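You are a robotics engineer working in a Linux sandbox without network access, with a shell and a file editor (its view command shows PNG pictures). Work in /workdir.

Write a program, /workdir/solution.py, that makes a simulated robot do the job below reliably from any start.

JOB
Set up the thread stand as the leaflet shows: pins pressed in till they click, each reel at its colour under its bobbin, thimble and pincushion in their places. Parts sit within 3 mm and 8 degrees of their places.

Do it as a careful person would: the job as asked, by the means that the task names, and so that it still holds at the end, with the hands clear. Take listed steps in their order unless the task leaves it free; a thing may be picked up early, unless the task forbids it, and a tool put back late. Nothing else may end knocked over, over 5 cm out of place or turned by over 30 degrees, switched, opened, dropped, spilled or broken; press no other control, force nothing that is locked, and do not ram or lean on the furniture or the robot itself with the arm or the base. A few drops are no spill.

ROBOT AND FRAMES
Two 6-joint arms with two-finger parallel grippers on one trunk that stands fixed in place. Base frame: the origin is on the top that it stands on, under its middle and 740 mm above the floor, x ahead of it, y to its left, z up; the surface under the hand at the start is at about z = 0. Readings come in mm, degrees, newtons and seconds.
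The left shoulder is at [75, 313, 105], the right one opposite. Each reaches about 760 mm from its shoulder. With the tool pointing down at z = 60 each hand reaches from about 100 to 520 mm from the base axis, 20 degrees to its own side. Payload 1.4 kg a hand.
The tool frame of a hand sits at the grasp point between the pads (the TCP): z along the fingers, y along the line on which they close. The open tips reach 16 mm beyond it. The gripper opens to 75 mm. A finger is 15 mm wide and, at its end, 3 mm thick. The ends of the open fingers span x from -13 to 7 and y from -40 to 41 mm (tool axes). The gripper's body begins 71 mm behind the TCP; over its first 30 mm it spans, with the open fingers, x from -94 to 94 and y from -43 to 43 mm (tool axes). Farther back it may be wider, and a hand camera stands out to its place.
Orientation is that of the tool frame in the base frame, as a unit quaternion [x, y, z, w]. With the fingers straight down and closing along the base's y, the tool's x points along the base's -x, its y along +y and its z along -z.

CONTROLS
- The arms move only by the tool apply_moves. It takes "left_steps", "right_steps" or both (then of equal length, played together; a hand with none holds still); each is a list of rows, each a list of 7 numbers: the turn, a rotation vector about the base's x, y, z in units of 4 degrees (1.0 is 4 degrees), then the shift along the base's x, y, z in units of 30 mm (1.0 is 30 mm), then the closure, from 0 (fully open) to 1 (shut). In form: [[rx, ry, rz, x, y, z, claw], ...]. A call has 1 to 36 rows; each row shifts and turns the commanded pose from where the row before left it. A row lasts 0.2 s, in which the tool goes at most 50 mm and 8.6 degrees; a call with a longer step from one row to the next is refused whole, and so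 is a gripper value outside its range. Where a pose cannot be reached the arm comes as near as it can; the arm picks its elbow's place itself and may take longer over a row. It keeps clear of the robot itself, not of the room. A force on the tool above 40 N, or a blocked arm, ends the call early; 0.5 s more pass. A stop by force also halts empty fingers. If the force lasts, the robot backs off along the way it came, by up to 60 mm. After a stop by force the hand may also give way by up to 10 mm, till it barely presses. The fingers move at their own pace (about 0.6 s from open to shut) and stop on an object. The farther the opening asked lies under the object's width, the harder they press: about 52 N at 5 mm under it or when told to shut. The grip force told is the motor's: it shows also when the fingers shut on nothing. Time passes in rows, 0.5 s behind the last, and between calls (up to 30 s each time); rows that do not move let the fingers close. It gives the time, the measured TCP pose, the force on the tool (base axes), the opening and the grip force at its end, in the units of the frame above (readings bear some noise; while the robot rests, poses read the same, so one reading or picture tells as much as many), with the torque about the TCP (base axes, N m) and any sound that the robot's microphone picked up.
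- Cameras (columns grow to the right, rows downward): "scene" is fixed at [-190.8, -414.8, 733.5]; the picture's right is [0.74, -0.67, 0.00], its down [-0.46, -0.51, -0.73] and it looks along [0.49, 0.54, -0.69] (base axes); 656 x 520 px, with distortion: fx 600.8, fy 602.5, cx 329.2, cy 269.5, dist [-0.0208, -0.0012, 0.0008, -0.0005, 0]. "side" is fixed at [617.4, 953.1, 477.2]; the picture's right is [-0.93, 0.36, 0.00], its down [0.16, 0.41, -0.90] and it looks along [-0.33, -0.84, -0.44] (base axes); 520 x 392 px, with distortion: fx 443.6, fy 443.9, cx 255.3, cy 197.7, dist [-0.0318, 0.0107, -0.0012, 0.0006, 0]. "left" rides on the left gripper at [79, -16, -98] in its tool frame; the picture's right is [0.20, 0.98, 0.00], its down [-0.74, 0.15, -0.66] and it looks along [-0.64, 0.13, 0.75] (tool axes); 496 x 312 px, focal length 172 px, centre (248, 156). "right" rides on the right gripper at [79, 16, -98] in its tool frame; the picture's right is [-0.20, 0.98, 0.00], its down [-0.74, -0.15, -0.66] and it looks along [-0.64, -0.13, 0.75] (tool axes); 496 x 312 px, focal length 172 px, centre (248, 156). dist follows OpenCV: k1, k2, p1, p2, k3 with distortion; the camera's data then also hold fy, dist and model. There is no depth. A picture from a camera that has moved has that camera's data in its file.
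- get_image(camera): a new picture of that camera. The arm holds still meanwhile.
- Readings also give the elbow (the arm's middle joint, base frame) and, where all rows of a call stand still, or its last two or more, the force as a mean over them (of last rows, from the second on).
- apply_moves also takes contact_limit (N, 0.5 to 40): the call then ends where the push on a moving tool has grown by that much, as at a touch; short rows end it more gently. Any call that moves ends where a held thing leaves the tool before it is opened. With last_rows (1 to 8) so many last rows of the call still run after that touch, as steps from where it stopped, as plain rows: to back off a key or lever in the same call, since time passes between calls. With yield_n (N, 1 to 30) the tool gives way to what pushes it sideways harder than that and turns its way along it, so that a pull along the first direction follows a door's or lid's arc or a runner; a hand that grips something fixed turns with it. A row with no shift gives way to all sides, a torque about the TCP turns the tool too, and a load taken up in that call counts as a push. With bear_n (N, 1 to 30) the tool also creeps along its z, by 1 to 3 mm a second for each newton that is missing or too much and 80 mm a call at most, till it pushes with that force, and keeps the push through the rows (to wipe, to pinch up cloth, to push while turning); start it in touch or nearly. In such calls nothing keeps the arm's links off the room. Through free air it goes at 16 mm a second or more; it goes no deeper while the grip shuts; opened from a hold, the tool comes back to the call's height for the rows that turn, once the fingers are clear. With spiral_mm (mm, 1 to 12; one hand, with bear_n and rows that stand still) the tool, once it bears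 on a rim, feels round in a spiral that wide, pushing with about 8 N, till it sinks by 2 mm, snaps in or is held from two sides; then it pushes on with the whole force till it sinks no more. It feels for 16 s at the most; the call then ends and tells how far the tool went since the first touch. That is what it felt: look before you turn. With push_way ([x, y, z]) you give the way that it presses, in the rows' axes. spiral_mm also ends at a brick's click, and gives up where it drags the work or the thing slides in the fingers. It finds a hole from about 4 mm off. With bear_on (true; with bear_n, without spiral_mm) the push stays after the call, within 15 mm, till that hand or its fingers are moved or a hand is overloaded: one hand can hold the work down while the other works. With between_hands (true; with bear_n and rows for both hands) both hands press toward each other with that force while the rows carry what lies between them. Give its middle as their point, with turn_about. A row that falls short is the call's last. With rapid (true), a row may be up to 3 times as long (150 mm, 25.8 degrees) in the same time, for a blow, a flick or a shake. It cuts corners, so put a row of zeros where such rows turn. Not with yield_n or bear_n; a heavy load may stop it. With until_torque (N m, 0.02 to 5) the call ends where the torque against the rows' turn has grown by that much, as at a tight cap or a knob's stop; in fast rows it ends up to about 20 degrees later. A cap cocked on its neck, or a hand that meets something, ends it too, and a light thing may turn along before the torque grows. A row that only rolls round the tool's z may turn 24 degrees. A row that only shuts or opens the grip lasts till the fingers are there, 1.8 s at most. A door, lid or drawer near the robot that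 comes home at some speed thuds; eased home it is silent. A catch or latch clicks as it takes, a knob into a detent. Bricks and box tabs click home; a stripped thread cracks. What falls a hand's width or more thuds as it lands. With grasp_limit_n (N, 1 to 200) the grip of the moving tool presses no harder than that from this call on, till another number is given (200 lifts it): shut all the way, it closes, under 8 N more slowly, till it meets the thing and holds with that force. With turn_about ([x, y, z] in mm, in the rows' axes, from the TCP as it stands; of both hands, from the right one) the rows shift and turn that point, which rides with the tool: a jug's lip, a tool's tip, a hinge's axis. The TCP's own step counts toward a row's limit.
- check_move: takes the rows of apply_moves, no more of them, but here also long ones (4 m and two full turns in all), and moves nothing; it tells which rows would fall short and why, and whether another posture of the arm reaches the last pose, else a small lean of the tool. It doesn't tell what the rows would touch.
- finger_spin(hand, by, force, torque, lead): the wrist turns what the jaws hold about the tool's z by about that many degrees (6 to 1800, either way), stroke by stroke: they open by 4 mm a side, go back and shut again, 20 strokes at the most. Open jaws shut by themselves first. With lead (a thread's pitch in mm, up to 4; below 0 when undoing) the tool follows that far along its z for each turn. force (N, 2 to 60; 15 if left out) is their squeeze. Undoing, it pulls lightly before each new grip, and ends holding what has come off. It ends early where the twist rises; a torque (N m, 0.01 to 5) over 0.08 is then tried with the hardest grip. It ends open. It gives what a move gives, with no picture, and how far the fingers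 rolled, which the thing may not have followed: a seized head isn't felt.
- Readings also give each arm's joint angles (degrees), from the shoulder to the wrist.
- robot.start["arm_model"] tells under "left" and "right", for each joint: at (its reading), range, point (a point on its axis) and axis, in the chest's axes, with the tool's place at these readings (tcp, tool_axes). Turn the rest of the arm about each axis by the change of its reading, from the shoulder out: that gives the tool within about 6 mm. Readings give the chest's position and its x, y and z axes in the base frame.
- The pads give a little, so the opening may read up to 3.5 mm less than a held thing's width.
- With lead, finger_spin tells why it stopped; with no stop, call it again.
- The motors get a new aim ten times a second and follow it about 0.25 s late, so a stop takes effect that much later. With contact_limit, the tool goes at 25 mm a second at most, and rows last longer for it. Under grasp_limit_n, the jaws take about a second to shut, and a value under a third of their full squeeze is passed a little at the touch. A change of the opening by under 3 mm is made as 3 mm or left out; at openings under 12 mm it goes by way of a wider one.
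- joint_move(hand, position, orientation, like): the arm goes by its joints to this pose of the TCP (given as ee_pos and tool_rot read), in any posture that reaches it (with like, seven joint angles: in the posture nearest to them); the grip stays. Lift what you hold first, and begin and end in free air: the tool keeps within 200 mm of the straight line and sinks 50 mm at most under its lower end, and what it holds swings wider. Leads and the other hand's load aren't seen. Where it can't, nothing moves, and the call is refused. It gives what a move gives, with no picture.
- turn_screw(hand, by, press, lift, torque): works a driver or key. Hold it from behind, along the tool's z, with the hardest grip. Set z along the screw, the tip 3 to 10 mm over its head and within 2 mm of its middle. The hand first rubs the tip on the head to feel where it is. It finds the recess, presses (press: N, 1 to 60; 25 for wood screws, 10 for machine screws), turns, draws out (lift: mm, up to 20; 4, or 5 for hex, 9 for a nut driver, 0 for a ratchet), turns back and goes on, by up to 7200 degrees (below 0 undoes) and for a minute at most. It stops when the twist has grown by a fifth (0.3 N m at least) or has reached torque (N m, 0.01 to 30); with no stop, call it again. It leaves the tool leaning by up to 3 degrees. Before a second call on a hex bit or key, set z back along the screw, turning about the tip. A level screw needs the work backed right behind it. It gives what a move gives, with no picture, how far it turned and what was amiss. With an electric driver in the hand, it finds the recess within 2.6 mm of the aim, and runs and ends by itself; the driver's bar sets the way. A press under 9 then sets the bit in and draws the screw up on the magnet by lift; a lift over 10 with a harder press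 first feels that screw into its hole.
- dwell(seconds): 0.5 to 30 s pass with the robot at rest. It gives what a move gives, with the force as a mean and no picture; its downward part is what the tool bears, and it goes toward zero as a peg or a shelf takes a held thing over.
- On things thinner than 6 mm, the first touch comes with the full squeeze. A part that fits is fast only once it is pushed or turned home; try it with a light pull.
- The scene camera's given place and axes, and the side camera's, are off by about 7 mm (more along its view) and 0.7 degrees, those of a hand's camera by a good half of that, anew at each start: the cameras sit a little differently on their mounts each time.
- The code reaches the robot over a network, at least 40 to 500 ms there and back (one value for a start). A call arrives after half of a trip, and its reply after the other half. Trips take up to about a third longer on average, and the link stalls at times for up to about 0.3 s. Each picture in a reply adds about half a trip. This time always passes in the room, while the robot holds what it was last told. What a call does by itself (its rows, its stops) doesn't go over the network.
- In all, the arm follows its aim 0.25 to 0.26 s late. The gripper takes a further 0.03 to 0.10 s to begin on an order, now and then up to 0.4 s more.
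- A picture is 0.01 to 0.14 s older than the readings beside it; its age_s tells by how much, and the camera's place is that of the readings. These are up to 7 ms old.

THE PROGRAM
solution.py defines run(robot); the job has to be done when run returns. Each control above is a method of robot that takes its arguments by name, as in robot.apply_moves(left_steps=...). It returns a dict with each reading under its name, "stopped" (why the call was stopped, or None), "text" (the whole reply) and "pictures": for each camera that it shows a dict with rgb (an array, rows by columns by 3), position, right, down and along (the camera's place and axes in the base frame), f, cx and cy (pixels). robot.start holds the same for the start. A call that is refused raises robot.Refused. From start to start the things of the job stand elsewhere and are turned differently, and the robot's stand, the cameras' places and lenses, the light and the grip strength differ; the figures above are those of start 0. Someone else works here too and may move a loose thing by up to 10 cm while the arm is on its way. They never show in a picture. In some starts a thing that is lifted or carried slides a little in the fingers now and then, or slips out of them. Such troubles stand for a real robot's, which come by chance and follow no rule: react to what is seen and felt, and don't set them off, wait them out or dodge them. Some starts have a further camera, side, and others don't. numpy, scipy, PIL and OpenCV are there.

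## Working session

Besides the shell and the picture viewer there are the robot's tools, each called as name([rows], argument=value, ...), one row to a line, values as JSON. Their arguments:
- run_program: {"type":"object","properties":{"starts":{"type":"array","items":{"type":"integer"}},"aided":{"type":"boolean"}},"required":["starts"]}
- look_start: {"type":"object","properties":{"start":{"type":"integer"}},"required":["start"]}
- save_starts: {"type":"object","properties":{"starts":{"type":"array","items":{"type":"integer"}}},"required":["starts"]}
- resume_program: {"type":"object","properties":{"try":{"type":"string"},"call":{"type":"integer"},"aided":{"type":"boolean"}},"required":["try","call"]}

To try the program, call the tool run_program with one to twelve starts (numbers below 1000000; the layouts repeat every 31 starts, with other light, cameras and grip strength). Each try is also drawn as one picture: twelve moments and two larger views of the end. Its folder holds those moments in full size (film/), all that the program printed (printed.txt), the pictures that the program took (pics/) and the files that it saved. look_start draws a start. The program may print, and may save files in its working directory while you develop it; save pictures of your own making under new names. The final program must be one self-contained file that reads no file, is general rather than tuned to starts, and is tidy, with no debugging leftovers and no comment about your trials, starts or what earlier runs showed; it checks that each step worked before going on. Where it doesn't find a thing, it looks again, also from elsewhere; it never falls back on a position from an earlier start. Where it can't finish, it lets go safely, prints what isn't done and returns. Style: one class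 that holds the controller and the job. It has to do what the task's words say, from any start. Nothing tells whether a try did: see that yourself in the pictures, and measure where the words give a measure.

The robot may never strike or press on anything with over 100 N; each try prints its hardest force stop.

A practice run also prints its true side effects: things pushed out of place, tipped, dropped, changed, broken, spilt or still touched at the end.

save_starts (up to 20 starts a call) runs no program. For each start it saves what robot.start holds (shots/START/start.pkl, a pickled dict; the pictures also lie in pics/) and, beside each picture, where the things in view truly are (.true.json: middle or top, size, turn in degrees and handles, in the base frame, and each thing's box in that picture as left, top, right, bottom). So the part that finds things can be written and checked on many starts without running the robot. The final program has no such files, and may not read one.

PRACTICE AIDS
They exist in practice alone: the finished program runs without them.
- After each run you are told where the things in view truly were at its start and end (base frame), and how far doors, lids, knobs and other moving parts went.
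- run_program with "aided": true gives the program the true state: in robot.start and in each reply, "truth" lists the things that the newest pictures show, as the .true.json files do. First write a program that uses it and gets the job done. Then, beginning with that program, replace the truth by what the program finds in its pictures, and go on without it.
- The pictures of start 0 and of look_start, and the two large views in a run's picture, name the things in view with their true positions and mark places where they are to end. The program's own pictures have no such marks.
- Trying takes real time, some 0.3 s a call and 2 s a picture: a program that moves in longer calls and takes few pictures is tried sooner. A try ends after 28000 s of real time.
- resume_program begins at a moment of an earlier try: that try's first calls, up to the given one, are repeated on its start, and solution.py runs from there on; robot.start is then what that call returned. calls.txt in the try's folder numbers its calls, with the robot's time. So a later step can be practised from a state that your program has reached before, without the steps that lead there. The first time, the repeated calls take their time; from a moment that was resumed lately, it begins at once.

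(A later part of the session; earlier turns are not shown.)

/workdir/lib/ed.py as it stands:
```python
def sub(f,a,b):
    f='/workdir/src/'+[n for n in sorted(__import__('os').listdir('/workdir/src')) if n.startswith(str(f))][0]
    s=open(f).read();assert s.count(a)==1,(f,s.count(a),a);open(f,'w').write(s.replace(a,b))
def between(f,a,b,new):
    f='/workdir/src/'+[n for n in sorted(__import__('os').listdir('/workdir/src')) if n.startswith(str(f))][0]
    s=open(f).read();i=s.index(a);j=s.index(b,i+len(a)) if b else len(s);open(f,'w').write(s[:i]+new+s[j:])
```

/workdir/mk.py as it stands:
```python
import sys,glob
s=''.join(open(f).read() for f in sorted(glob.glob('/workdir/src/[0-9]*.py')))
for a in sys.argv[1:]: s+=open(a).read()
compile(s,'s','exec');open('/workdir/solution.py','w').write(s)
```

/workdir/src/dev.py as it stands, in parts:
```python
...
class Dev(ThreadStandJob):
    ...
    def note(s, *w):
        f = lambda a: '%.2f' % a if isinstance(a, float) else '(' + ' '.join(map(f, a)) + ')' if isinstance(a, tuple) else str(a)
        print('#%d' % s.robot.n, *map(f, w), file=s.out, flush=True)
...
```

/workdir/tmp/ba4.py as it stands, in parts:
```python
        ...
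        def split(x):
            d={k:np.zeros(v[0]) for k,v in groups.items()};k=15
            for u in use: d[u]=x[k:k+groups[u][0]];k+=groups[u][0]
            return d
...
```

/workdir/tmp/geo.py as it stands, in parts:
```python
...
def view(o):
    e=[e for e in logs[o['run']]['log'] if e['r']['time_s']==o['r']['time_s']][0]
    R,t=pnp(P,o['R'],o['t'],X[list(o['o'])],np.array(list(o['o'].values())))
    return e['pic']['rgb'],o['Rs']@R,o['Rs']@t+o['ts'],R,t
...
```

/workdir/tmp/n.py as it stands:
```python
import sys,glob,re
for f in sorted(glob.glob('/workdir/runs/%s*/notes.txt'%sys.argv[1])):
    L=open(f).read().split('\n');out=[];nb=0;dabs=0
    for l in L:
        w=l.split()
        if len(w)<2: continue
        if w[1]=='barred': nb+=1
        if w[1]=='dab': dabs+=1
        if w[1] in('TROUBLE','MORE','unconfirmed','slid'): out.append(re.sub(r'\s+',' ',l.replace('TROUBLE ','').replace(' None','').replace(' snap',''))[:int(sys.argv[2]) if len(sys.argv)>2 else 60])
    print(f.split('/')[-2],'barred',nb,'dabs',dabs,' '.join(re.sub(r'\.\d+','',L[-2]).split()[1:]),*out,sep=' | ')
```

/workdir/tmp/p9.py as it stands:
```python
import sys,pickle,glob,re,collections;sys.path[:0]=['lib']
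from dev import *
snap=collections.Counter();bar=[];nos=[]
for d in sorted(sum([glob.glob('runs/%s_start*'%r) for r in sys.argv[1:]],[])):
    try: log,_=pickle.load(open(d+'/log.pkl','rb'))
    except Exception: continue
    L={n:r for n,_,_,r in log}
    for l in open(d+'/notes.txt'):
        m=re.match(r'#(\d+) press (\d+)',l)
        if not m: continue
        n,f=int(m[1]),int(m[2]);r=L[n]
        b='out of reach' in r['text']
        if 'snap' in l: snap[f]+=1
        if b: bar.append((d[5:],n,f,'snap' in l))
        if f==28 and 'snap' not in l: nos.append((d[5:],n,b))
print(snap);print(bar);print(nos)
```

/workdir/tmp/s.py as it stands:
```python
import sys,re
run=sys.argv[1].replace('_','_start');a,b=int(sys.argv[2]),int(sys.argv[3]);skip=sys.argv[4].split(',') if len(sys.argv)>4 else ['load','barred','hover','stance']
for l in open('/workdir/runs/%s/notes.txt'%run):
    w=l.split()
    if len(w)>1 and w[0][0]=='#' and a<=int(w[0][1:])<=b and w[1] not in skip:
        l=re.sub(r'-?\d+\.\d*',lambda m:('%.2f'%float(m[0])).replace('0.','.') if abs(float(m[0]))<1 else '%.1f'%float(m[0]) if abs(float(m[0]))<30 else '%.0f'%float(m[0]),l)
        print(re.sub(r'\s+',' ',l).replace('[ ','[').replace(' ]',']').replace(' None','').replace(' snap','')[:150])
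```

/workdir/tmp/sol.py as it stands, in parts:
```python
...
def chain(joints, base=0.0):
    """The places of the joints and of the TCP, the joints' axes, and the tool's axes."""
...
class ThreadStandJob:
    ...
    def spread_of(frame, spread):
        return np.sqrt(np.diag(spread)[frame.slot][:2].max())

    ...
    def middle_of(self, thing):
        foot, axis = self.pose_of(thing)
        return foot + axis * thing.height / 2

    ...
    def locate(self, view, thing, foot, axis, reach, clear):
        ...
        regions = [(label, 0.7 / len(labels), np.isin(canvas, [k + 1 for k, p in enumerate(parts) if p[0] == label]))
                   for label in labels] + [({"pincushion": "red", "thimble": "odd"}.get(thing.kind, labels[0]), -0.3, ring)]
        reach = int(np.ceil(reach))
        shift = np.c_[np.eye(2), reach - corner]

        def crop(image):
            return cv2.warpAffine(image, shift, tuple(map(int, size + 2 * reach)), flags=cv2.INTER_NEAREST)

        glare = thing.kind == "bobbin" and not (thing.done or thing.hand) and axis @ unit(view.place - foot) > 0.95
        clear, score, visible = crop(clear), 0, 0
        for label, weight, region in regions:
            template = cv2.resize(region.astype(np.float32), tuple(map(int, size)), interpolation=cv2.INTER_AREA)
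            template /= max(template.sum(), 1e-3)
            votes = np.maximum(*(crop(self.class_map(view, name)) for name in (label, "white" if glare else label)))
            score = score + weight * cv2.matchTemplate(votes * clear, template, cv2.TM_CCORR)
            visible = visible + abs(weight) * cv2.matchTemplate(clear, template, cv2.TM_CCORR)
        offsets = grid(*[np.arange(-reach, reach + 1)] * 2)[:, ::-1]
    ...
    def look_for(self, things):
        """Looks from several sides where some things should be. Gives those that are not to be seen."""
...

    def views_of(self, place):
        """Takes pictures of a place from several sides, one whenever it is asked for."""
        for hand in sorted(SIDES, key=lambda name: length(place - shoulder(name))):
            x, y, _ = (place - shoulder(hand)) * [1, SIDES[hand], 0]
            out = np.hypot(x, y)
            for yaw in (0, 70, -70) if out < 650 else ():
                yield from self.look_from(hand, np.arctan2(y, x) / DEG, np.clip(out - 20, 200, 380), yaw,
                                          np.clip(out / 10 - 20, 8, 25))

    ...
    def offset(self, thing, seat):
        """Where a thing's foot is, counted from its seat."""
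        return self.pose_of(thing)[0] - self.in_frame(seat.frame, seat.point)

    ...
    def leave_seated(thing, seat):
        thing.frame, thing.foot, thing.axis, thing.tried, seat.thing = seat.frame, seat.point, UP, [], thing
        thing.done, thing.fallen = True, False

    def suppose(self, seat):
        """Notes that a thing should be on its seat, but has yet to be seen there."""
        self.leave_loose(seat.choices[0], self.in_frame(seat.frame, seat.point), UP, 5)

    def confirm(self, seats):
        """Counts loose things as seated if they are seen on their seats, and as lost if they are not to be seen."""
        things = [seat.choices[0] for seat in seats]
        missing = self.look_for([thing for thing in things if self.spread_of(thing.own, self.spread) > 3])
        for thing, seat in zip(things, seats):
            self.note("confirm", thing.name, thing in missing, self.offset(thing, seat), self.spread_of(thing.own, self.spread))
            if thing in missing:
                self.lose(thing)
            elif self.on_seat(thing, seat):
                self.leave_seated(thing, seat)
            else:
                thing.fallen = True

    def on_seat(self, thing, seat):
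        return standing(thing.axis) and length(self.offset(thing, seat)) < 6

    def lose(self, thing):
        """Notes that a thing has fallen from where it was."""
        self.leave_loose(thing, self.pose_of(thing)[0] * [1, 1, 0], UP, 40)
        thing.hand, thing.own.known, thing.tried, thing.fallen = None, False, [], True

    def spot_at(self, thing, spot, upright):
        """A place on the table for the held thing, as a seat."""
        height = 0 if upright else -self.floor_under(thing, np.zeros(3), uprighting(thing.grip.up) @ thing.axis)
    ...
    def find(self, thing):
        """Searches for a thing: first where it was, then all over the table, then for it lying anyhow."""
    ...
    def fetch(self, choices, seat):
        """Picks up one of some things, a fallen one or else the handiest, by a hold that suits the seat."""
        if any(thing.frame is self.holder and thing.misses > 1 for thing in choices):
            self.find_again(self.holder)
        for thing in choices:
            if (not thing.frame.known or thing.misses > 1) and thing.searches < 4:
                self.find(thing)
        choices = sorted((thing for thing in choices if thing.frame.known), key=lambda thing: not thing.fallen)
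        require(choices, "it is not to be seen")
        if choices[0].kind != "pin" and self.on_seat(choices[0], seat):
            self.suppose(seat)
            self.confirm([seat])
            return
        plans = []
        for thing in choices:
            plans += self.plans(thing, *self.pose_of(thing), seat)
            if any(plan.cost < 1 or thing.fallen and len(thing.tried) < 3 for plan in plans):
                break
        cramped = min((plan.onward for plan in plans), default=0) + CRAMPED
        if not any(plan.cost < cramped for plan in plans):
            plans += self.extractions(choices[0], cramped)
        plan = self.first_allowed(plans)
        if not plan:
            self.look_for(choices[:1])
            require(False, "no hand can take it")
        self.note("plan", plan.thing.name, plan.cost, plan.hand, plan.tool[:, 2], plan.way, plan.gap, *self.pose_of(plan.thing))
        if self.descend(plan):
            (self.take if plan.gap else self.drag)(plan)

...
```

View /workdir/tmp/a.png

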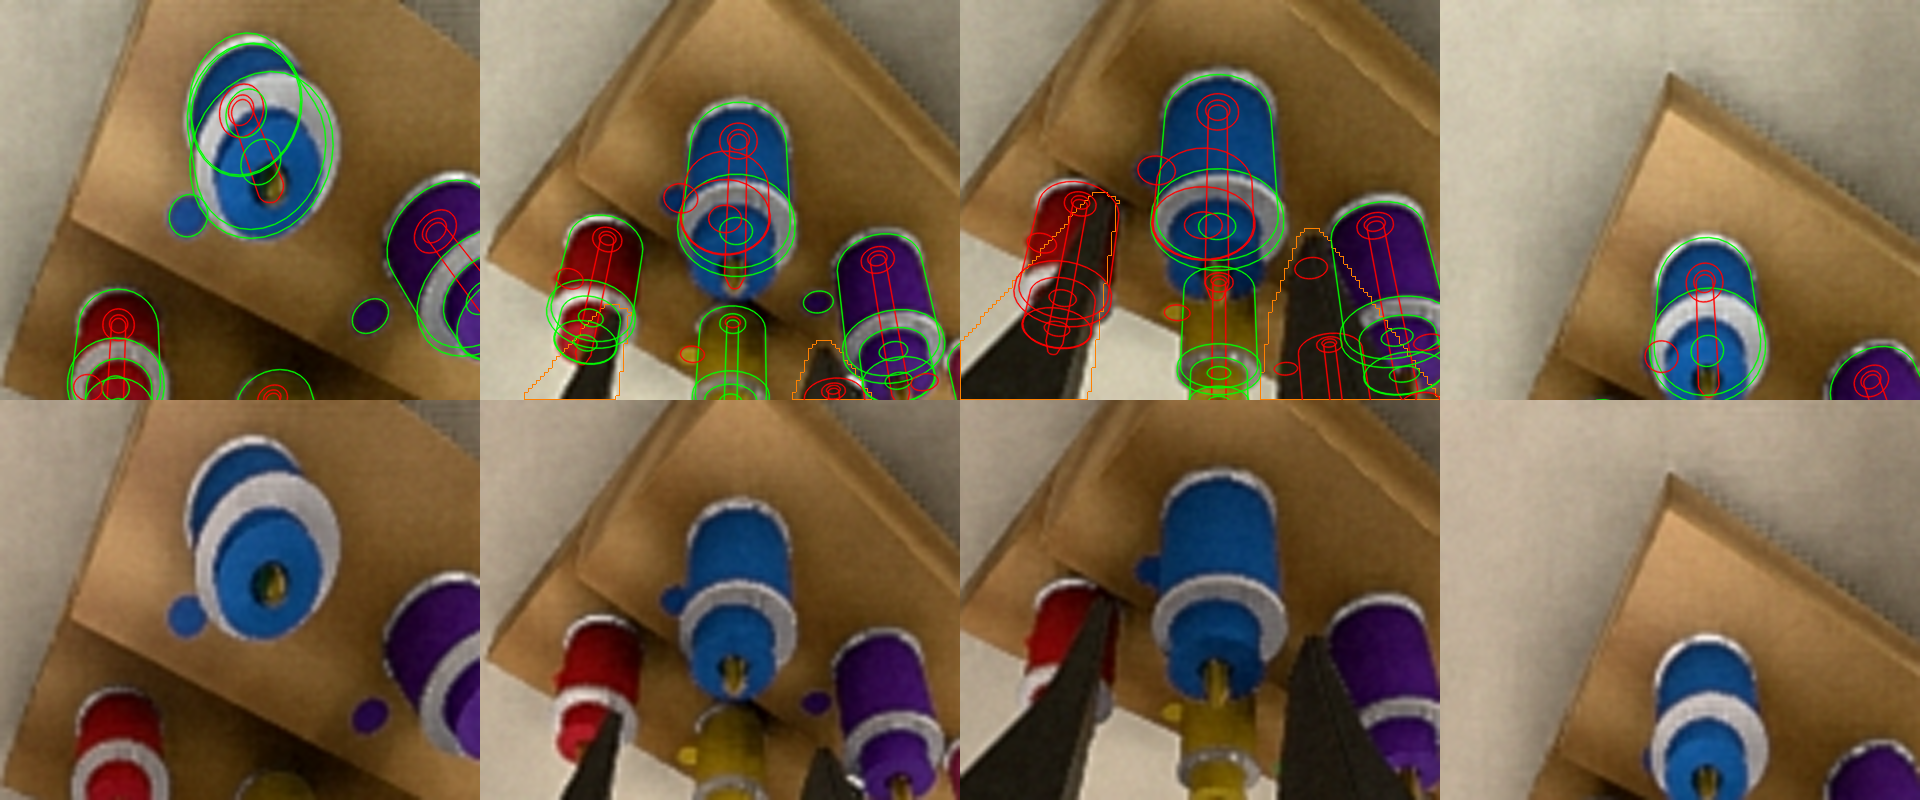

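```bash
cd /workdir && PYTHONPATH=lib python - <<'E'
from ed import *
sub(3,'''thing.kind == "bobbin" and not (thing.done or thing.hand) and axis''','''thing.kind == "bobbin" and foot[2] < 55 and not thing.hand and axis''')
between(5,'''    def confirm(self, seats):''','''    def on_seat''','''    def confirm(self, seats):
        """Counts loose things as seated once they are seen on their seats.

        One that is twice seen beside its seat has to be taken anew, and one that is not to be seen is lost.
        """
        for seat in seats:
            thing, beside = seat.choices[0], False
            for _ in itertools.chain([None], self.views_of(self.middle_of(thing))):
                self.note("confirm", thing.name, self.offset(thing, seat), self.spread_of(thing.own, self.spread))
                if self.spread_of(thing.own, self.spread) > 3:
                    continue
                if self.on_seat(thing, seat):
                    self.leave_seated(thing, seat)
                    break
                if beside:
                    thing.fallen = True
                    break
                self.suppose(seat)
                beside = True
            else:
                self.lose(thing)

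''')
sub(6,'''                self.find(thing)
        choices''','''                self.find(thing)
                if not thing.frame.known and thing.kind != "pin":
                    self.suppose(seat)
        choices''')
E
python mk.py src/dev.py; grep -n "look_for" src/*.py; cat tmp/x_drop.py; cat tmp/x_l25.py
```

```text
src/5_job.py:56:    def look_for(self, things):
src/6_work.py:56:            if not thing.frame.known or self.look_for([thing]):
src/6_work.py:95:            self.look_for(choices[:1])

class Drop(Dev):
    """Test harness: lets go of things on the way to their seats, once each."""
    dropped=()
    def drive(s, hand, path, touching=False, push=0.0):
        arm=s.arms[hand];t=arm.load
        if t and getattr(s,'carrying',0) and t.name not in s.dropped and len(path)>5 and s.rng.random()<RATE[t.kind]:
            s.dropped+=(t.name,);k=int(len(path)*s.rng.uniform(.35,1.05))
            super().drive(hand,path[:max(k,2)])
            s.note('DROP',t.name,*s.pose_of(t))
            s.set_gap(hand,arm.gap+2.5);s.set_gap(hand,0)
            require(False,'dropped')
        super().drive(hand,path,touching,push)
    def carry(s,thing,seat,tool):
        s.carrying=seat.entry
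        try: super().carry(thing,seat,tool)
        finally: s.carrying=0
    def main(s):
        s.rng=np.random.default_rng(int(abs(s.robot.start['left_ee_pos'][0])*10));s.work()
RATE=dict(pin=.7,reel=.35,bobbin=.35,thimble=.6,pincushion=.6)
def run(robot): Drop(robot).go()
def main(s):
    s.restore('/workdir/runs/036_start118/snaps.pkl',754);t=s.thimble;s.look('right')
    seat=s.seat_at([t],PEG);s.fill(seat);print(seat.trouble,s.filled(seat))
Dev.main=main
```

```bash
cd /workdir && PYTHONPATH=lib python - <<'E'
from ed import *
between(5,'''    def look_for(self, things):''','''    def views_of''','''    def look_for(self, thing):
        """Looks from several sides where a thing should be. Tells whether it is to be seen there."""
        return any(thing in view.seen for view in self.views_of(self.middle_of(thing)))

''')
sub(6,"if not thing.frame.known or self.look_for([thing]):","if not (thing.frame.known and self.look_for(thing)):")
sub(6,"self.look_for(choices[:1])","self.look_for(choices[0])")
E
python mk.py src/dev.py; cp -r src src_bak11
```

```text
(no output)
```

run_program(starts=[266,267,268,269,270,271,272,274,275,276])

```text
start 266: the program ran to its end; ended at 1185 s after 662 calls; force stops 0; side effects: none; picture: runs/042_start266/film.png
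truly, at the start (base frame, mm): thread stand middle [253.0, 186.0, 24.0], turned -3.0 degrees; red cotton reel middle [370.0, 540.0, 21.0], turned 149.0 degrees; red wound bobbin middle [92.0, -142.0, 6.0], turned 13.0 degrees; yellow cotton reel middle [401.0, 468.0, 21.0], turned -39.0 degrees; yellow wound bobbin middle [197.0, -129.0, 6.0], turned 117.0 degrees; green cotton reel middle [331.0, 648.0, 21.0], turned -41.0 degrees; green wound bobbin middle [103.0, -16.0, 6.0], turned 126.0 degrees; blue cotton reel middle [152.0, 402.0, 21.0], turned 81.0 degrees; blue wound bobbin middle [205.0, -58.0, 6.0], turned -166.0 degrees; purple cotton reel middle [329.0, 434.0, 21.0], turned 78.0 degrees; purple wound bobbin middle [214.0, -8.0, 6.0], turned -108.0 degrees; pink cotton reel middle [254.0, 654.0, 21.0], turned -51.0 degrees; pink wound bobbin middle [280.0, 17.0, 6.0], turned -98.0 degrees; steel thimble middle [167.0, 332.0, 11.0], turned 17.0 degrees; red pincushion middle [179.0, 536.0, 19.0], turned -71.0 degrees; brass reel pin middle [346.0, 8.0, 48.0], turned -75.0 degrees
truly, at the end (base frame, mm): thread stand middle [253.0, 186.0, 24.0], turned -3.0 degrees; red cotton reel middle [145.0, 158.0, 47.0], turned 21.0 degrees; red wound bobbin middle [145.0, 158.0, 74.0], turned 58.0 degrees; yellow cotton reel middle [212.0, 154.0, 47.0], turned -139.0 degrees; yellow wound bobbin middle [211.0, 155.0, 74.0], turned 145.0 degrees; green cotton reel middle [276.0, 151.0, 47.0], turned -140.0 degrees; green wound bobbin middle [275.0, 152.0, 74.0], turned 174.0 degrees; blue cotton reel middle [151.0, 232.0, 71.0], turned -50.0 degrees; blue wound bobbin middle [149.0, 232.0, 98.0], turned -115.0 degrees; purple cotton reel middle [215.0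, 227.0, 71.0], turned 24.0 degrees; purple wound bobbin middle [214.0, 228.0, 98.0], turned -62.0 degrees; pink cotton reel middle [280.0, 225.0, 71.0], turned -124.0 degrees; pink wound bobbin middle [279.0, 225.0, 98.0], turned -64.0 degrees; steel thimble middle [349.0, 144.0, 35.0], turned -81.0 degrees; red pincushion middle [351.0, 218.0, 57.0], turned -154.0 degrees; brass reel pin middle [146.0, 158.0, 50.0], turned -90.0 degrees

start 267: the program ran to its end; ended at 1244 s after 700 calls; force stops 0; side effects: none; picture: runs/042_start267/film.png
truly, at the start (base frame, mm): thread stand middle [280.0, 208.0, 24.0], turned 154.0 degrees; red cotton reel middle [412.0, 367.0, 21.0], turned 17.0 degrees; red wound bobbin middle [95.0, -150.0, 6.0], turned -122.0 degrees; yellow cotton reel middle [194.0, 394.0, 21.0], turned 130.0 degrees; yellow wound bobbin middle [192.0, -158.0, 6.0], turned -50.0 degrees; green cotton reel middle [467.0, 612.0, 21.0], turned 162.0 degrees; green wound bobbin middle [80.0, 71.0, 6.0], turned 133.0 degrees; blue cotton reel middle [331.0, 390.0, 21.0], turned -45.0 degrees; blue wound bobbin middle [181.0, 52.0, 6.0], turned -79.0 degrees; purple cotton reel middle [362.0, 480.0, 21.0], turned -176.0 degrees; purple wound bobbin middle [134.0, -28.0, 6.0], turned 26.0 degrees; pink cotton reel middle [309.0, 523.0, 21.0], turned 87.0 degrees; pink wound bobbin middle [248.0, 40.0, 6.0], turned -108.0 degrees; steel thimble middle [280.0, 442.0, 11.0], turned 126.0 degrees; red pincushion middle [130.0, 445.0, 19.0], turned -98.0 degrees; brass reel pin middle [390.0, -31.0, 48.0], turned -122.0 degrees
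truly, at the end (base frame, mm): thread stand middle [280.0, 208.0, 24.0], turned 154.0 degrees; red cotton reel middle [389.0, 193.0, 47.0], turned 32.0 degrees; red wound bobbin middle [388.0, 192.0, 74.0], turned -54.0 degrees; yellow cotton reel middle [331.0, 222.0, 47.0], turned 98.0 degrees; yellow wound bobbin middle [330.0, 221.0, 74.0], turned 10.0 degrees; green cotton reel middle [272.0, 250.0, 47.0], turned 140.0 degrees; green wound bobbin middle [272.0, 249.0, 74.0], turned -164.0 degrees; blue cotton reel middle [357.0, 125.0, 71.0], turned -90.0 degrees; blue wound bobbin middle [356.0, 125.0, 98.0], turned -49.0 degrees; purple cotton reel middle [298.0, 154.0, 71.0], turned 124.0 degrees; purple wound bobbin middle [297.0, 155.0, 98.0], turned 73.0 degrees; pink cotton reel middle [240.0, 183.0, 71.0], turned 26.0 degrees; pink wound bobbin middle [240.0, 183.0, 98.0], turned -84.0 degrees; steel thimble middle [209.0, 285.0, 35.0], turned 112.0 degrees; red pincushion middle [177.0, 218.0, 57.0], turned -158.0 degrees; brass reel pin middle [389.0, 192.0, 50.0], turned -91.0 degrees

start 268: the program ran to its end; ended at 1648 s after 844 calls; force stops 0; side effects: none; picture: runs/042_start268/film.png
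truly, at the start (base frame, mm): thread stand middle [268.0, 199.0, 24.0], turned 174.0 degrees; red cotton reel middle [282.0, 445.0, 21.0], turned -30.0 degrees; red wound bobbin middle [-11.0, -83.0, 6.0], turned 128.0 degrees; yellow cotton reel middle [357.0, 567.0, 21.0], turned 112.0 degrees; yellow wound bobbin middle [217.0, -110.0, 6.0], turned 19.0 degrees; green cotton reel middle [417.0, 596.0, 21.0], turned 144.0 degrees; green wound bobbin middle [-16.0, 72.0, 6.0], turned 15.0 degrees; blue cotton reel middle [331.0, 371.0, 21.0], turned -60.0 degrees; blue wound bobbin middle [119.0, 84.0, 6.0], turned 2.0 degrees; purple cotton reel middle [394.0, 354.0, 21.0], turned 121.0 degrees; purple wound bobbin middle [43.0, 124.0, 6.0], turned 180.0 degrees; pink cotton reel middle [209.0, 668.0, 21.0], turned -102.0 degrees; pink wound bobbin middle [258.0, 7.0, 6.0], turned -110.0 degrees; steel thimble middle [121.0, 365.0, 11.0], turned 73.0 degrees; red pincushion middle [59.0, 538.0, 19.0], turned -114.0 degrees; brass reel pin middle [365.0, 24.0, 48.0], turned -95.0 degrees
truly, at the end (base frame, mm): thread stand middle [268.0, 199.0, 24.0], turned 174.0 degrees; red cotton reel middle [376.0, 221.0, 47.0], turned -23.0 degrees; red wound bobbin middle [376.0, 221.0, 74.0], turned -143.0 degrees; yellow cotton reel middle [312.0, 228.0, 47.0], turned 112.0 degrees; yellow wound bobbin middle [311.0, 228.0, 74.0], turned 71.0 degrees; green cotton reel middle [246.0, 236.0, 47.0], turned 151.0 degrees; green wound bobbin middle [244.0, 235.0, 74.0], turned -131.0 degrees; blue cotton reel middle [369.0, 149.0, 71.0], turned -103.0 degrees; blue wound bobbin middle [367.0, 148.0, 98.0], turned 45.0 degrees; purple cotton reel middle [303.0,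 155.0, 71.0], turned 82.0 degrees; purple wound bobbin middle [304.0, 155.0, 98.0], turned -158.0 degrees; pink cotton reel middle [239.0, 160.0, 71.0], turned 160.0 degrees; pink wound bobbin middle [239.0, 161.0, 98.0], turned -91.0 degrees; steel thimble middle [176.0, 247.0, 35.0], turned 98.0 degrees; red pincushion middle [168.0, 173.0, 57.0], turned 82.0 degrees; brass reel pin middle [376.0, 221.0, 50.0], turned -65.0 degrees

start 269: the program ran to its end; ended at 1176 s after 714 calls; force stops 0; side effects: none; picture: runs/042_start269/film.png
truly, at the start (base frame, mm): thread stand middle [243.0, 172.0, 24.0], turned 104.0 degrees; red cotton reel middle [461.0, 377.0, 21.0], turned -176.0 degrees; red wound bobbin middle [-14.0, -173.0, 6.0], turned -127.0 degrees; yellow cotton reel middle [294.0, 413.0, 21.0], turned 83.0 degrees; yellow wound bobbin middle [356.0, -200.0, 6.0], turned 32.0 degrees; green cotton reel middle [412.0, 526.0, 21.0], turned -164.0 degrees; green wound bobbin middle [111.0, -75.0, 6.0], turned 77.0 degrees; blue cotton reel middle [239.0, 356.0, 21.0], turned -22.0 degrees; blue wound bobbin middle [205.0, -167.0, 6.0], turned 110.0 degrees; purple cotton reel middle [325.0, 358.0, 21.0], turned -99.0 degrees; purple wound bobbin middle [222.0, -84.0, 6.0], turned -107.0 degrees; pink cotton reel middle [237.0, 573.0, 21.0], turned 50.0 degrees; pink wound bobbin middle [166.0, -54.0, 6.0], turned -157.0 degrees; steel thimble middle [137.0, 353.0, 11.0], turned -91.0 degrees; red pincushion middle [153.0, 436.0, 19.0], turned -97.0 degrees; brass reel pin middle [321.0, -30.0, 48.0], turned -105.0 degrees
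truly, at the end (base frame, mm): thread stand middle [243.0, 172.0, 24.0], turned 104.0 degrees; red cotton reel middle [300.0, 78.0, 47.0], turned 156.0 degrees; red wound bobbin middle [300.0, 78.0, 74.0], turned -37.0 degrees; yellow cotton reel middle [286.0, 141.0, 47.0], turned 34.0 degrees; yellow wound bobbin middle [286.0, 141.0, 74.0], turned 20.0 degrees; green cotton reel middle [270.0, 204.0, 47.0], turned 141.0 degrees; green wound bobbin middle [269.0, 205.0, 74.0], turned 145.0 degrees; blue cotton reel middle [230.0, 60.0, 71.0], turned -94.0 degrees; blue wound bobbin middle [229.0, 59.0, 98.0], turned 147.0 degrees; purple cotton reel middle [215.0, 123.0, 71.0], turned -165.0 degrees; purple wound bobbin middle [214.0, 123.0, 98.0], turned -93.0 degrees; pink cotton reel middle [198.0, 186.0, 71.0], turned -34.0 degrees; pink wound bobbin middle [198.0, 185.0, 98.0], turned -127.0 degrees; steel thimble middle [256.0, 275.0, 35.0], turned -160.0 degrees; red pincushion middle [184.0, 257.0, 57.0], turned -172.0 degrees; brass reel pin middle [301.0, 78.0, 50.0], turned -81.0 degrees

start 270: the program ran to its end; ended at 1170 s after 718 calls; force stops 0; side effects: none; picture: runs/042_start270/film.png
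truly, at the start (base frame, mm): thread stand middle [287.0, 234.0, 24.0], turned -31.0 degrees; red cotton reel middle [432.0, 467.0, 21.0], turned 1.0 degrees; red wound bobbin middle [144.0, -198.0, 6.0], turned 45.0 degrees; yellow cotton reel middle [306.0, 497.0, 21.0], turned -138.0 degrees; yellow wound bobbin middle [430.0, -128.0, 6.0], turned -166.0 degrees; green cotton reel middle [413.0, 521.0, 21.0], turned -23.0 degrees; green wound bobbin middle [236.0, 66.0, 6.0], turned -73.0 degrees; blue cotton reel middle [310.0, 438.0, 21.0], turned -67.0 degrees; blue wound bobbin middle [204.0, 11.0, 6.0], turned -4.0 degrees; purple cotton reel middle [368.0, 458.0, 21.0], turned -74.0 degrees; purple wound bobbin middle [84.0, -41.0, 6.0], turned 91.0 degrees; pink cotton reel middle [402.0, 577.0, 21.0], turned 70.0 degrees; pink wound bobbin middle [275.0, -48.0, 6.0], turned -90.0 degrees; steel thimble middle [171.0, 449.0, 11.0], turned -94.0 degrees; red pincushion middle [173.0, 532.0, 19.0], turned -123.0 degrees; brass reel pin middle [331.0, 27.0, 48.0], turned -88.0 degrees
truly, at the end (base frame, mm): thread stand middle [287.0, 234.0, 24.0], turned -31.0 degrees; red cotton reel middle [180.0, 261.0, 47.0], turned -90.0 degrees; red wound bobbin middle [179.0, 260.0, 74.0], turned 114.0 degrees; yellow cotton reel middle [236.0, 226.0, 47.0], turned 102.0 degrees; yellow wound bobbin middle [235.0, 226.0, 74.0], turned -112.0 degrees; green cotton reel middle [291.0, 192.0, 47.0], turned -84.0 degrees; green wound bobbin middle [291.0, 192.0, 74.0], turned -43.0 degrees; blue cotton reel middle [218.0, 324.0, 71.0], turned -85.0 degrees; blue wound bobbin middle [217.0, 324.0, 98.0], turned 59.0 degrees; purple cotton reel middle [273.0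, 290.0, 71.0], turned -104.0 degrees; purple wound bobbin middle [273.0, 289.0, 98.0], turned 166.0 degrees; pink cotton reel middle [330.0, 256.0, 71.0], turned 26.0 degrees; pink wound bobbin middle [329.0, 256.0, 98.0], turned -23.0 degrees; steel thimble middle [352.0, 151.0, 35.0], turned 167.0 degrees; red pincushion middle [389.0, 215.0, 57.0], turned 161.0 degrees; brass reel pin middle [179.0, 260.0, 50.0], turned -34.0 degrees

start 271: the program ran to its end; ended at 1382 s after 791 calls; force stops 0; side effects: none; picture: runs/042_start271/film.png
truly, at the start (base frame, mm): thread stand middle [281.0, -156.0, 24.0], turned -176.0 degrees; red cotton reel middle [420.0, -14.0, 21.0], turned -173.0 degrees; red wound bobbin middle [167.0, -512.0, 6.0], turned -116.0 degrees; yellow cotton reel middle [415.0, 92.0, 21.0], turned -81.0 degrees; yellow wound bobbin middle [211.0, -463.0, 6.0], turned -115.0 degrees; green cotton reel middle [380.0, 180.0, 21.0], turned 8.0 degrees; green wound bobbin middle [265.0, -361.0, 6.0], turned -85.0 degrees; blue cotton reel middle [290.0, -25.0, 21.0], turned -88.0 degrees; blue wound bobbin middle [196.0, -371.0, 6.0], turned -69.0 degrees; purple cotton reel middle [308.0, 64.0, 21.0], turned 110.0 degrees; purple wound bobbin middle [133.0, -398.0, 6.0], turned 150.0 degrees; pink cotton reel middle [171.0, 180.0, 21.0], turned 50.0 degrees; pink wound bobbin middle [232.0, -323.0, 6.0], turned 96.0 degrees; steel thimble middle [97.0, -113.0, 11.0], turned -93.0 degrees; red pincushion middle [224.0, 79.0, 19.0], turned -109.0 degrees; brass reel pin middle [336.0, -442.0, 48.0], turned -86.0 degrees
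truly, at the end (base frame, mm): thread stand middle [281.0, -156.0, 24.0], turned -176.0 degrees; red cotton reel middle [383.0, -116.0, 47.0], turned -163.0 degrees; red wound bobbin middle [383.0, -116.0, 74.0], turned -26.0 degrees; yellow cotton reel middle [318.0, -119.0, 47.0], turned -111.0 degrees; yellow wound bobbin middle [318.0, -120.0, 74.0], turned -35.0 degrees; green cotton reel middle [253.0, -124.0, 47.0], turned -44.0 degrees; green wound bobbin middle [254.0, -124.0, 74.0], turned -25.0 degrees; blue cotton reel middle [389.0, -190.0, 71.0], turned -126.0 degrees; blue wound bobbin middle [388.0, -190.0, 98.0], turned -3.0 degrees; purple cotton reel middle [323.0, -193.0, 71.0], turned 81.0 degrees; purple wound bobbin middle [323.0, -193.0, 98.0], turned 152.0 degrees; pink cotton reel middle [259.0, -197.0, 71.0], turned 13.0 degrees; pink wound bobbin middle [259.0, -197.0, 98.0], turned 142.0 degrees; steel thimble middle [181.0, -125.0, 35.0], turned -51.0 degrees; red pincushion middle [187.0, -198.0, 57.0], turned -109.0 degrees; brass reel pin middle [383.0, -115.0, 50.0], turned -19.0 degrees

start 272: the program ran to its end; ended at 1302 s after 721 calls; force stops 0; side effects: none; picture: runs/042_start272/film.png
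truly, at the start (base frame, mm): thread stand middle [283.0, 235.0, 24.0], turned -91.0 degrees; red cotton reel middle [536.0, 498.0, 21.0], turned -125.0 degrees; red wound bobbin middle [143.0, -84.0, 6.0], turned -43.0 degrees; yellow cotton reel middle [423.0, 446.0, 21.0], turned 12.0 degrees; yellow wound bobbin middle [178.0, -129.0, 6.0], turned -86.0 degrees; green cotton reel middle [356.0, 686.0, 21.0], turned -32.0 degrees; green wound bobbin middle [274.0, -57.0, 6.0], turned -74.0 degrees; blue cotton reel middle [219.0, 460.0, 21.0], turned 78.0 degrees; blue wound bobbin middle [165.0, 86.0, 6.0], turned -67.0 degrees; purple cotton reel middle [422.0, 312.0, 21.0], turned 162.0 degrees; purple wound bobbin middle [114.0, -41.0, 6.0], turned -15.0 degrees; pink cotton reel middle [229.0, 535.0, 21.0], turned -97.0 degrees; pink wound bobbin middle [398.0, 116.0, 6.0], turned -163.0 degrees; steel thimble middle [284.0, 438.0, 11.0], turned 9.0 degrees; red pincushion middle [110.0, 434.0, 19.0], turned -102.0 degrees; brass reel pin middle [379.0, 57.0, 48.0], turned -93.0 degrees
truly, at the end (base frame, mm): thread stand middle [283.0, 235.0, 24.0], turned -91.0 degrees; red cotton reel middle [251.0, 341.0, 47.0], turned -115.0 degrees; red wound bobbin middle [249.0, 340.0, 74.0], turned 50.0 degrees; yellow cotton reel middle [250.0, 275.0, 47.0], turned -2.0 degrees; yellow wound bobbin middle [249.0, 275.0, 74.0], turned -18.0 degrees; green cotton reel middle [248.0, 211.0, 47.0], turned -91.0 degrees; green wound bobbin middle [248.0, 210.0, 74.0], turned -46.0 degrees; blue cotton reel middle [324.0, 339.0, 71.0], turned 40.0 degrees; blue wound bobbin middle [324.0, 340.0, 98.0], turned 8.0 degrees; purple cotton reel middle [324.0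, 274.0, 71.0], turned 162.0 degrees; purple wound bobbin middle [322.0, 275.0, 98.0], turned 65.0 degrees; pink cotton reel middle [322.0, 209.0, 71.0], turned -171.0 degrees; pink wound bobbin middle [323.0, 209.0, 98.0], turned 176.0 degrees; steel thimble middle [243.0, 138.0, 35.0], turned -96.0 degrees; red pincushion middle [320.0, 137.0, 57.0], turned 134.0 degrees; brass reel pin middle [250.0, 340.0, 50.0], turned -31.0 degrees

start 274: the program ran to its end; ended at 1635 s after 781 calls; force stops 0; side effects: none; picture: runs/042_start274/film.png
truly, at the start (base frame, mm): thread stand middle [294.0, -196.0, 24.0], turned 175.0 degrees; red cotton reel middle [464.0, 44.0, 21.0], turned 152.0 degrees; red wound bobbin middle [66.0, -498.0, 6.0], turned 135.0 degrees; yellow cotton reel middle [217.0, 77.0, 21.0], turned -91.0 degrees; yellow wound bobbin middle [277.0, -506.0, 6.0], turned -18.0 degrees; green cotton reel middle [418.0, 210.0, 21.0], turned 121.0 degrees; green wound bobbin middle [197.0, -333.0, 6.0], turned 23.0 degrees; blue cotton reel middle [288.0, 5.0, 21.0], turned 100.0 degrees; blue wound bobbin middle [203.0, -459.0, 6.0], turned 133.0 degrees; purple cotton reel middle [394.0, -15.0, 21.0], turned -80.0 degrees; purple wound bobbin middle [266.0, -571.0, 6.0], turned -171.0 degrees; pink cotton reel middle [384.0, 84.0, 21.0], turned -120.0 degrees; pink wound bobbin middle [290.0, -333.0, 6.0], turned -61.0 degrees; steel thimble middle [211.0, -27.0, 11.0], turned -115.0 degrees; red pincushion middle [104.0, 4.0, 19.0], turned -79.0 degrees; brass reel pin middle [345.0, -333.0, 48.0], turned -86.0 degrees
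truly, at the end (base frame, mm): thread stand middle [294.0, -196.0, 24.0], turned 175.0 degrees; red cotton reel middle [402.0, -171.0, 47.0], turned 159.0 degrees; red wound bobbin middle [401.0, -171.0, 74.0], turned -102.0 degrees; yellow cotton reel middle [337.0, -165.0, 47.0], turned -113.0 degrees; yellow wound bobbin middle [337.0, -165.0, 74.0], turned 54.0 degrees; green cotton reel middle [272.0, -161.0, 47.0], turned 71.0 degrees; green wound bobbin middle [272.0, -159.0, 74.0], turned 90.0 degrees; blue wound bobbin middle [396.0, -244.0, 98.0], turned 149.0 degrees; purple wound bobbin middle [331.0, -240.0, 98.0], turned -101.0 degrees; pink wound bobbin middle [265.0, -234.0, 98.0], turned -11.0 degrees; steel thimble middle [201.0, -150.0, 35.0], turned -136.0 degrees; red pincushion middle [194.0, -224.0, 57.0], turned -72.0 degrees; brass reel pin middle [401.0, -171.0, 50.0], turned -56.0 degrees; brass reel pin middle [337.0, -165.0, 50.0], turned -57.0 degrees; brass reel pin middle [272.0, -160.0, 49.0], turned -18.0 degrees; brass reel pin middle [396.0, -245.0, 73.0], turned -72.0 degrees

start 275: the program ran to its end; ended at 1282 s after 738 calls; force stops 0; side effects: none; picture: runs/042_start275/film.png
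truly, at the start (base frame, mm): thread stand middle [331.0, 214.0, 24.0], turned -150.0 degrees; red cotton reel middle [484.0, 572.0, 21.0], turned 30.0 degrees; red wound bobbin middle [250.0, -218.0, 6.0], turned -95.0 degrees; yellow cotton reel middle [397.0, 535.0, 21.0], turned -152.0 degrees; yellow wound bobbin middle [233.0, -131.0, 6.0], turned 10.0 degrees; green cotton reel middle [472.0, 650.0, 21.0], turned 43.0 degrees; green wound bobbin middle [134.0, 132.0, 6.0], turned 90.0 degrees; blue cotton reel middle [207.0, 439.0, 21.0], turned -140.0 degrees; blue wound bobbin middle [327.0, 27.0, 6.0], turned -86.0 degrees; purple cotton reel middle [445.0, 478.0, 21.0], turned 95.0 degrees; purple wound bobbin middle [62.0, 54.0, 6.0], turned -8.0 degrees; pink cotton reel middle [243.0, 555.0, 21.0], turned 94.0 degrees; pink wound bobbin middle [259.0, 22.0, 6.0], turned -68.0 degrees; steel thimble middle [141.0, 392.0, 11.0], turned 59.0 degrees; red pincushion middle [133.0, 514.0, 19.0], turned -98.0 degrees; brass reel pin middle [410.0, 23.0, 48.0], turned -106.0 degrees
truly, at the end (base frame, mm): thread stand middle [331.0, 214.0, 24.0], turned -150.0 degrees; red cotton reel middle [405.0, 296.0, 47.0], turned -38.0 degrees; red wound bobbin middle [404.0, 295.0, 74.0], turned -75.0 degrees; yellow cotton reel middle [349.0, 262.0, 47.0], turned 117.0 degrees; yellow wound bobbin middle [348.0, 262.0, 74.0], turned 68.0 degrees; green cotton reel middle [293.0, 231.0, 47.0], turned -31.0 degrees; green wound bobbin middle [292.0, 231.0, 74.0], turned 128.0 degrees; blue cotton reel middle [442.0, 232.0, 71.0], turned 159.0 degrees; blue wound bobbin middle [442.0, 231.0, 98.0], turned -48.0 degrees; purple cotton reel middle [385.0,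 199.0, 71.0], turned 56.0 degrees; purple wound bobbin middle [386.0, 200.0, 98.0], turned 32.0 degrees; pink cotton reel middle [329.0, 166.0, 71.0], turned 23.0 degrees; pink wound bobbin middle [330.0, 166.0, 98.0], turned -45.0 degrees; steel thimble middle [229.0, 199.0, 35.0], turned 157.0 degrees; red pincushion middle [266.0, 134.0, 57.0], turned 150.0 degrees; brass reel pin middle [293.0, 230.0, 50.0], turned -64.0 degrees

start 276: the program ran to its end; ended at 1307 s after 792 calls; force stops 0; side effects: none; picture: runs/042_start276/film.png
truly, at the start (base frame, mm): thread stand middle [276.0, 178.0, 24.0], turned -81.0 degrees; red cotton reel middle [450.0, 437.0, 21.0], turned 37.0 degrees; red wound bobbin middle [61.0, -88.0, 6.0], turned -138.0 degrees; yellow cotton reel middle [323.0, 457.0, 21.0], turned -67.0 degrees; yellow wound bobbin middle [198.0, -173.0, 6.0], turned -127.0 degrees; green cotton reel middle [399.0, 537.0, 21.0], turned -115.0 degrees; green wound bobbin middle [102.0, 106.0, 6.0], turned -112.0 degrees; blue cotton reel middle [293.0, 387.0, 21.0], turned 75.0 degrees; blue wound bobbin middle [354.0, -25.0, 6.0], turned -76.0 degrees; purple cotton reel middle [468.0, 316.0, 21.0], turned -139.0 degrees; purple wound bobbin middle [217.0, -22.0, 6.0], turned 88.0 degrees; pink cotton reel middle [257.0, 554.0, 21.0], turned -111.0 degrees; pink wound bobbin middle [178.0, -11.0, 6.0], turned -79.0 degrees; steel thimble middle [148.0, 239.0, 11.0], turned -31.0 degrees; red pincushion middle [246.0, 495.0, 19.0], turned -92.0 degrees; brass reel pin middle [347.0, -114.0, 48.0], turned -74.0 degrees
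truly, at the end (base frame, mm): thread stand middle [276.0, 177.0, 24.0], turned -81.0 degrees; red cotton reel middle [226.0, 277.0, 47.0], turned 22.0 degrees; red wound bobbin middle [226.0, 276.0, 74.0], turned -24.0 degrees; yellow cotton reel middle [237.0, 212.0, 47.0], turned -98.0 degrees; yellow wound bobbin middle [236.0, 212.0, 74.0], turned -73.0 degrees; green cotton reel middle [248.0, 148.0, 47.0], turned -146.0 degrees; green wound bobbin middle [246.0, 148.0, 74.0], turned -82.0 degrees; blue cotton reel middle [301.0, 287.0, 71.0], turned 53.0 degrees; blue wound bobbin middle [300.0, 287.0, 98.0], turned -24.0 degrees; purple cotton reel middle [310.0, 223.0, 71.0], turned -155.0 degrees; purple wound bobbin middle [311.0, 224.0, 98.0], turned 126.0 degrees; pink cotton reel middle [320.0, 159.0, 71.0], turned 168.0 degrees; pink wound bobbin middle [320.0, 159.0, 98.0], turned -33.0 degrees; steel thimble middle [254.0, 76.0, 35.0], turned -10.0 degrees; red pincushion middle [328.0, 88.0, 57.0], turned 178.0 degrees; brass reel pin middle [227.0, 276.0, 50.0], turned -6.0 degrees
```

```bash
cd /workdir && python tmp/n.py 042 200 | sed 's/slid \[[^|]*/slid /g' | cut -c1-500; python tmp/p9.py 041 042; python - <<'E'
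import glob,re,collections
c=collections.defaultdict(list)
for f in glob.glob('/workdir/runs/04[12]_*/notes.txt'):
    kind=None
    for l in open(f):
        w=l.split()
        if len(w)>3 and w[1]=='plan': kind=w[2] if w[2]=='pin' else w[3]
        if len(w)>3 and w[1]=='hover': c[kind].append(int(w[-1]))
for k,v in c.items(): print(k,sorted(collections.Counter(v).items())[:5])
E
```

```text
042_start266 | barred | 3 | dabs | 21 | real 831 cpu 97 MB 211
042_start267 | barred | 1 | dabs | 21 | real 898 cpu 99 MB 218 | #174 the left arm finds no clear way
042_start268 | barred | 16 | dabs | 22 | real 1191 cpu 255 MB 223 | #164 the left arm finds no clear way | #530 the fingers do not get to it | #568 the right arm fell short | #572 MORE the right arm fell short | #625 slid 
042_start269 | barred | 0 | dabs | 20 | real 878 cpu 106 MB 218
042_start270 | barred | 0 | dabs | 21 | real 841 cpu 97 MB 225
042_start271 | barred | 3 | dabs | 20 | real 968 cpu 126 MB 223 | #684 it is not where it was seen | #702 slid | #720 it is not where it was seen
042_start272 | barred | 0 | dabs | 20 | real 968 cpu 108 MB 219
042_start274 | barred | 0 | dabs | 20 | real 1018 cpu 115 MB 269 | #671 it left the fingers stopped in row 13 (right hand): the held thing left the tool; the commanded pose is now the measured one | #723 slid 
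042_start275 | barred | 3 | dabs | 22 | real 920 cpu 101 MB 223 | #463 it is not where it was seen | #638 the left arm fell short | #640 MORE the left arm fell short
042_start276 | barred | 28 | dabs | 20 | real 928 cpu 132 MB 217 | #265 the left arm finds no clear way
Counter({16: 120})
[]
[]
pin [(2, 2), (3, 1), (4, 7), (5, 24), (6, 42)]
reel [(3, 1), (4, 4), (5, 11), (6, 24), (7, 22)]
bobbin [(4, 1), (5, 6), (6, 10), (7, 14), (8, 22)]
thimble [(2, 1), (4, 5), (5, 1), (6, 5), (8, 1)]
pincushion [(4, 5), (5, 4), (6, 5), (7, 2), (9, 3)]
```

```bash
cd /workdir && python tmp/s.py 042_275 622 662 load | head -30; echo; python tmp/s.py 042_268 505 600 load,hover,stance | head -60
```

```text
#624 placed blue bobbin True 0 
#624 confirm blue bobbin [.38 .53 .00] 1.4 
#628 plan purple bobbin 3.4 left [-.27 -.21 -.94] [.00 .00 1.0] 37 [61 55 .00] [.00 .00 1.0] 
#633 take 15.5 0 [-.30 -2.1 1.2] 
#636 take 0 0 [.49 .07 -.86] 
#637 shut 19.8 
#638 TROUBLE the left arm fell short 
#640 MORE the left arm fell short 
#640 stance .66 [-.24 -.91 .34] [-.09 -.33 -.94] 
#648 hover [.00 .00 .00] [.31 -.55 24.3] [-.52 .06 57] 8 
#649 dab [-.04 -.33 13.8] [-1.2, .00, -.30] 
#650 down [.64 .45 -1.4] [1.6, .50, .70] 
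#651 centre [.86 .76 -1.1] 
#651 seated [.86 .76 -1.1] [-.24 -.90 .36] 210 
#654 placed purple bobbin True 0 
#654 confirm purple bobbin [.84 -.05 .00] 1.5 
#658 plan pink bobbin .00 left [.11 -.14 -.98] [.00 .00 1.0] 37 [259 22.8 .00] [.00 .00 1.0] 
#661 take 15.5 0 [.18 .61 .08] 

#511 dab [.35 .61 13.2] [-.60, .30, -.70] 
#512 down [.13 -.12 .62] [.60, -.20, .40] 
#513 centre [1.1 -.21 .61] 
#513 seated [1.1 -.21 .61] [-.93 .26 -.25] 174 
#516 placed yellow bobbin True 0 
#516 confirm yellow bobbin [.02 .14 .00] 1.4 
#518 barred left 32 (row 31: the arm would meet the robot's body; short by 10.0 mm and 1.0 degrees; 
#519 barred left 33 (row 32: the arm would meet the robot's body; short by 6.0 mm and .00 degrees; n 
#523 plan green bobbin 8.6 left [.22 -.53 -.82] [.00 .00 1.0] 37 [-17.9 69 .00] [.00 .00 1.0] 
#526 take 15.5 0 [4.5 1.7 -14.5] 
#528 take 15.5 0 [4.5 1.7 -14.2] 
#530 take 15.5 0 [5.7 2.9 -13.8] 
#530 TROUBLE the fingers do not get to it 
#533 barred left 31 (row 28: the arm would meet the robot's body; short by 11.0 mm and .00 degrees; 
#535 barred left 30 (row 27: the arm would meet the robot's body; short by 11.0 mm and .00 degrees; 
#536 barred left 34 (row 33: the arm would meet the robot's body; short by 5.0 mm and .00 degrees; n 
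#538 barred left 34 (row 31: the arm would meet the robot's body; short by 8.0 mm and .00 degrees; n 
#540 barred left 25 (row 22: the arm would meet the robot's body; short by 20.0 mm and .00 degrees; 
#541 barred left 30 (row 27: the arm would meet the robot's body; short by 12.0 mm and .00 degrees; 
#543 barred left 21 (row 15: the arm would meet the robot's body; short by 5.0 mm and .00 degrees; n 
#545 barred left 35 (row 35: the arm would meet the robot's body; short by 6.0 mm and 1.0 degrees; n 
#546 barred left 25 (row 22: the arm would meet the robot's body; short by 19.0 mm and .00 degrees; 
#554 plan green bobbin 15.5 right [-.64 -.08 -.77] [1.2 .16 1.0] 0 [-17.4 69 .00] [.00 .00 1.0] 
#560 take 15.5 0 [-.67 -.11 -.23] 
#563 take 6 0 [.04 .19 -.04] 
#567 drag [.00 55 .00] [21.0 26.0 31 36 41 46 51 52 50 49 49 49] [3.0 7.0 7.0 3.0 .00 -2.0 -1.0 -.00 -.00 -1.0 -1.0 -1.0] 
#568 TROUBLE the right arm fell short 
#572 MORE the right arm fell short 
#574 barred right 24 (row 1: the arm would meet the robot's body; short by 30 mm and 4.0 degrees; a 
#575 barred right 5 (row 2: the arm would meet the robot's body; short by 24.0 mm and 3.0 degrees; a 
#576 barred right 5 (row 2: the arm would meet the robot's body; short by 19.0 mm and 4.0 degrees; a 
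#577 back off right 3 [3.0 4.0 5.3 7.5 11.1] 
#586 plan green bobbin .77 left [.08 -.02 -1.0] [.00 .00 1.0] 37 [-17.4 97 .00] [.00 .00 1.0] 
#589 plan green bobbin 4.6 left [.05 -.07 -1.0] [-.37 .48 1.0] 35 [-18.4 75 .00] [.00 .00 1.0] 
#592 take 15.5 0 [-.53 .40 1.3] 
#594 take 0 0 [1.7 -1.6 -3.9] 
#596 take 0 0 [1.6 -1.4 -3.3] 
#598 take 0 0 [1.4 -1.5 -2.8] 
#599 shut 18.9 
```

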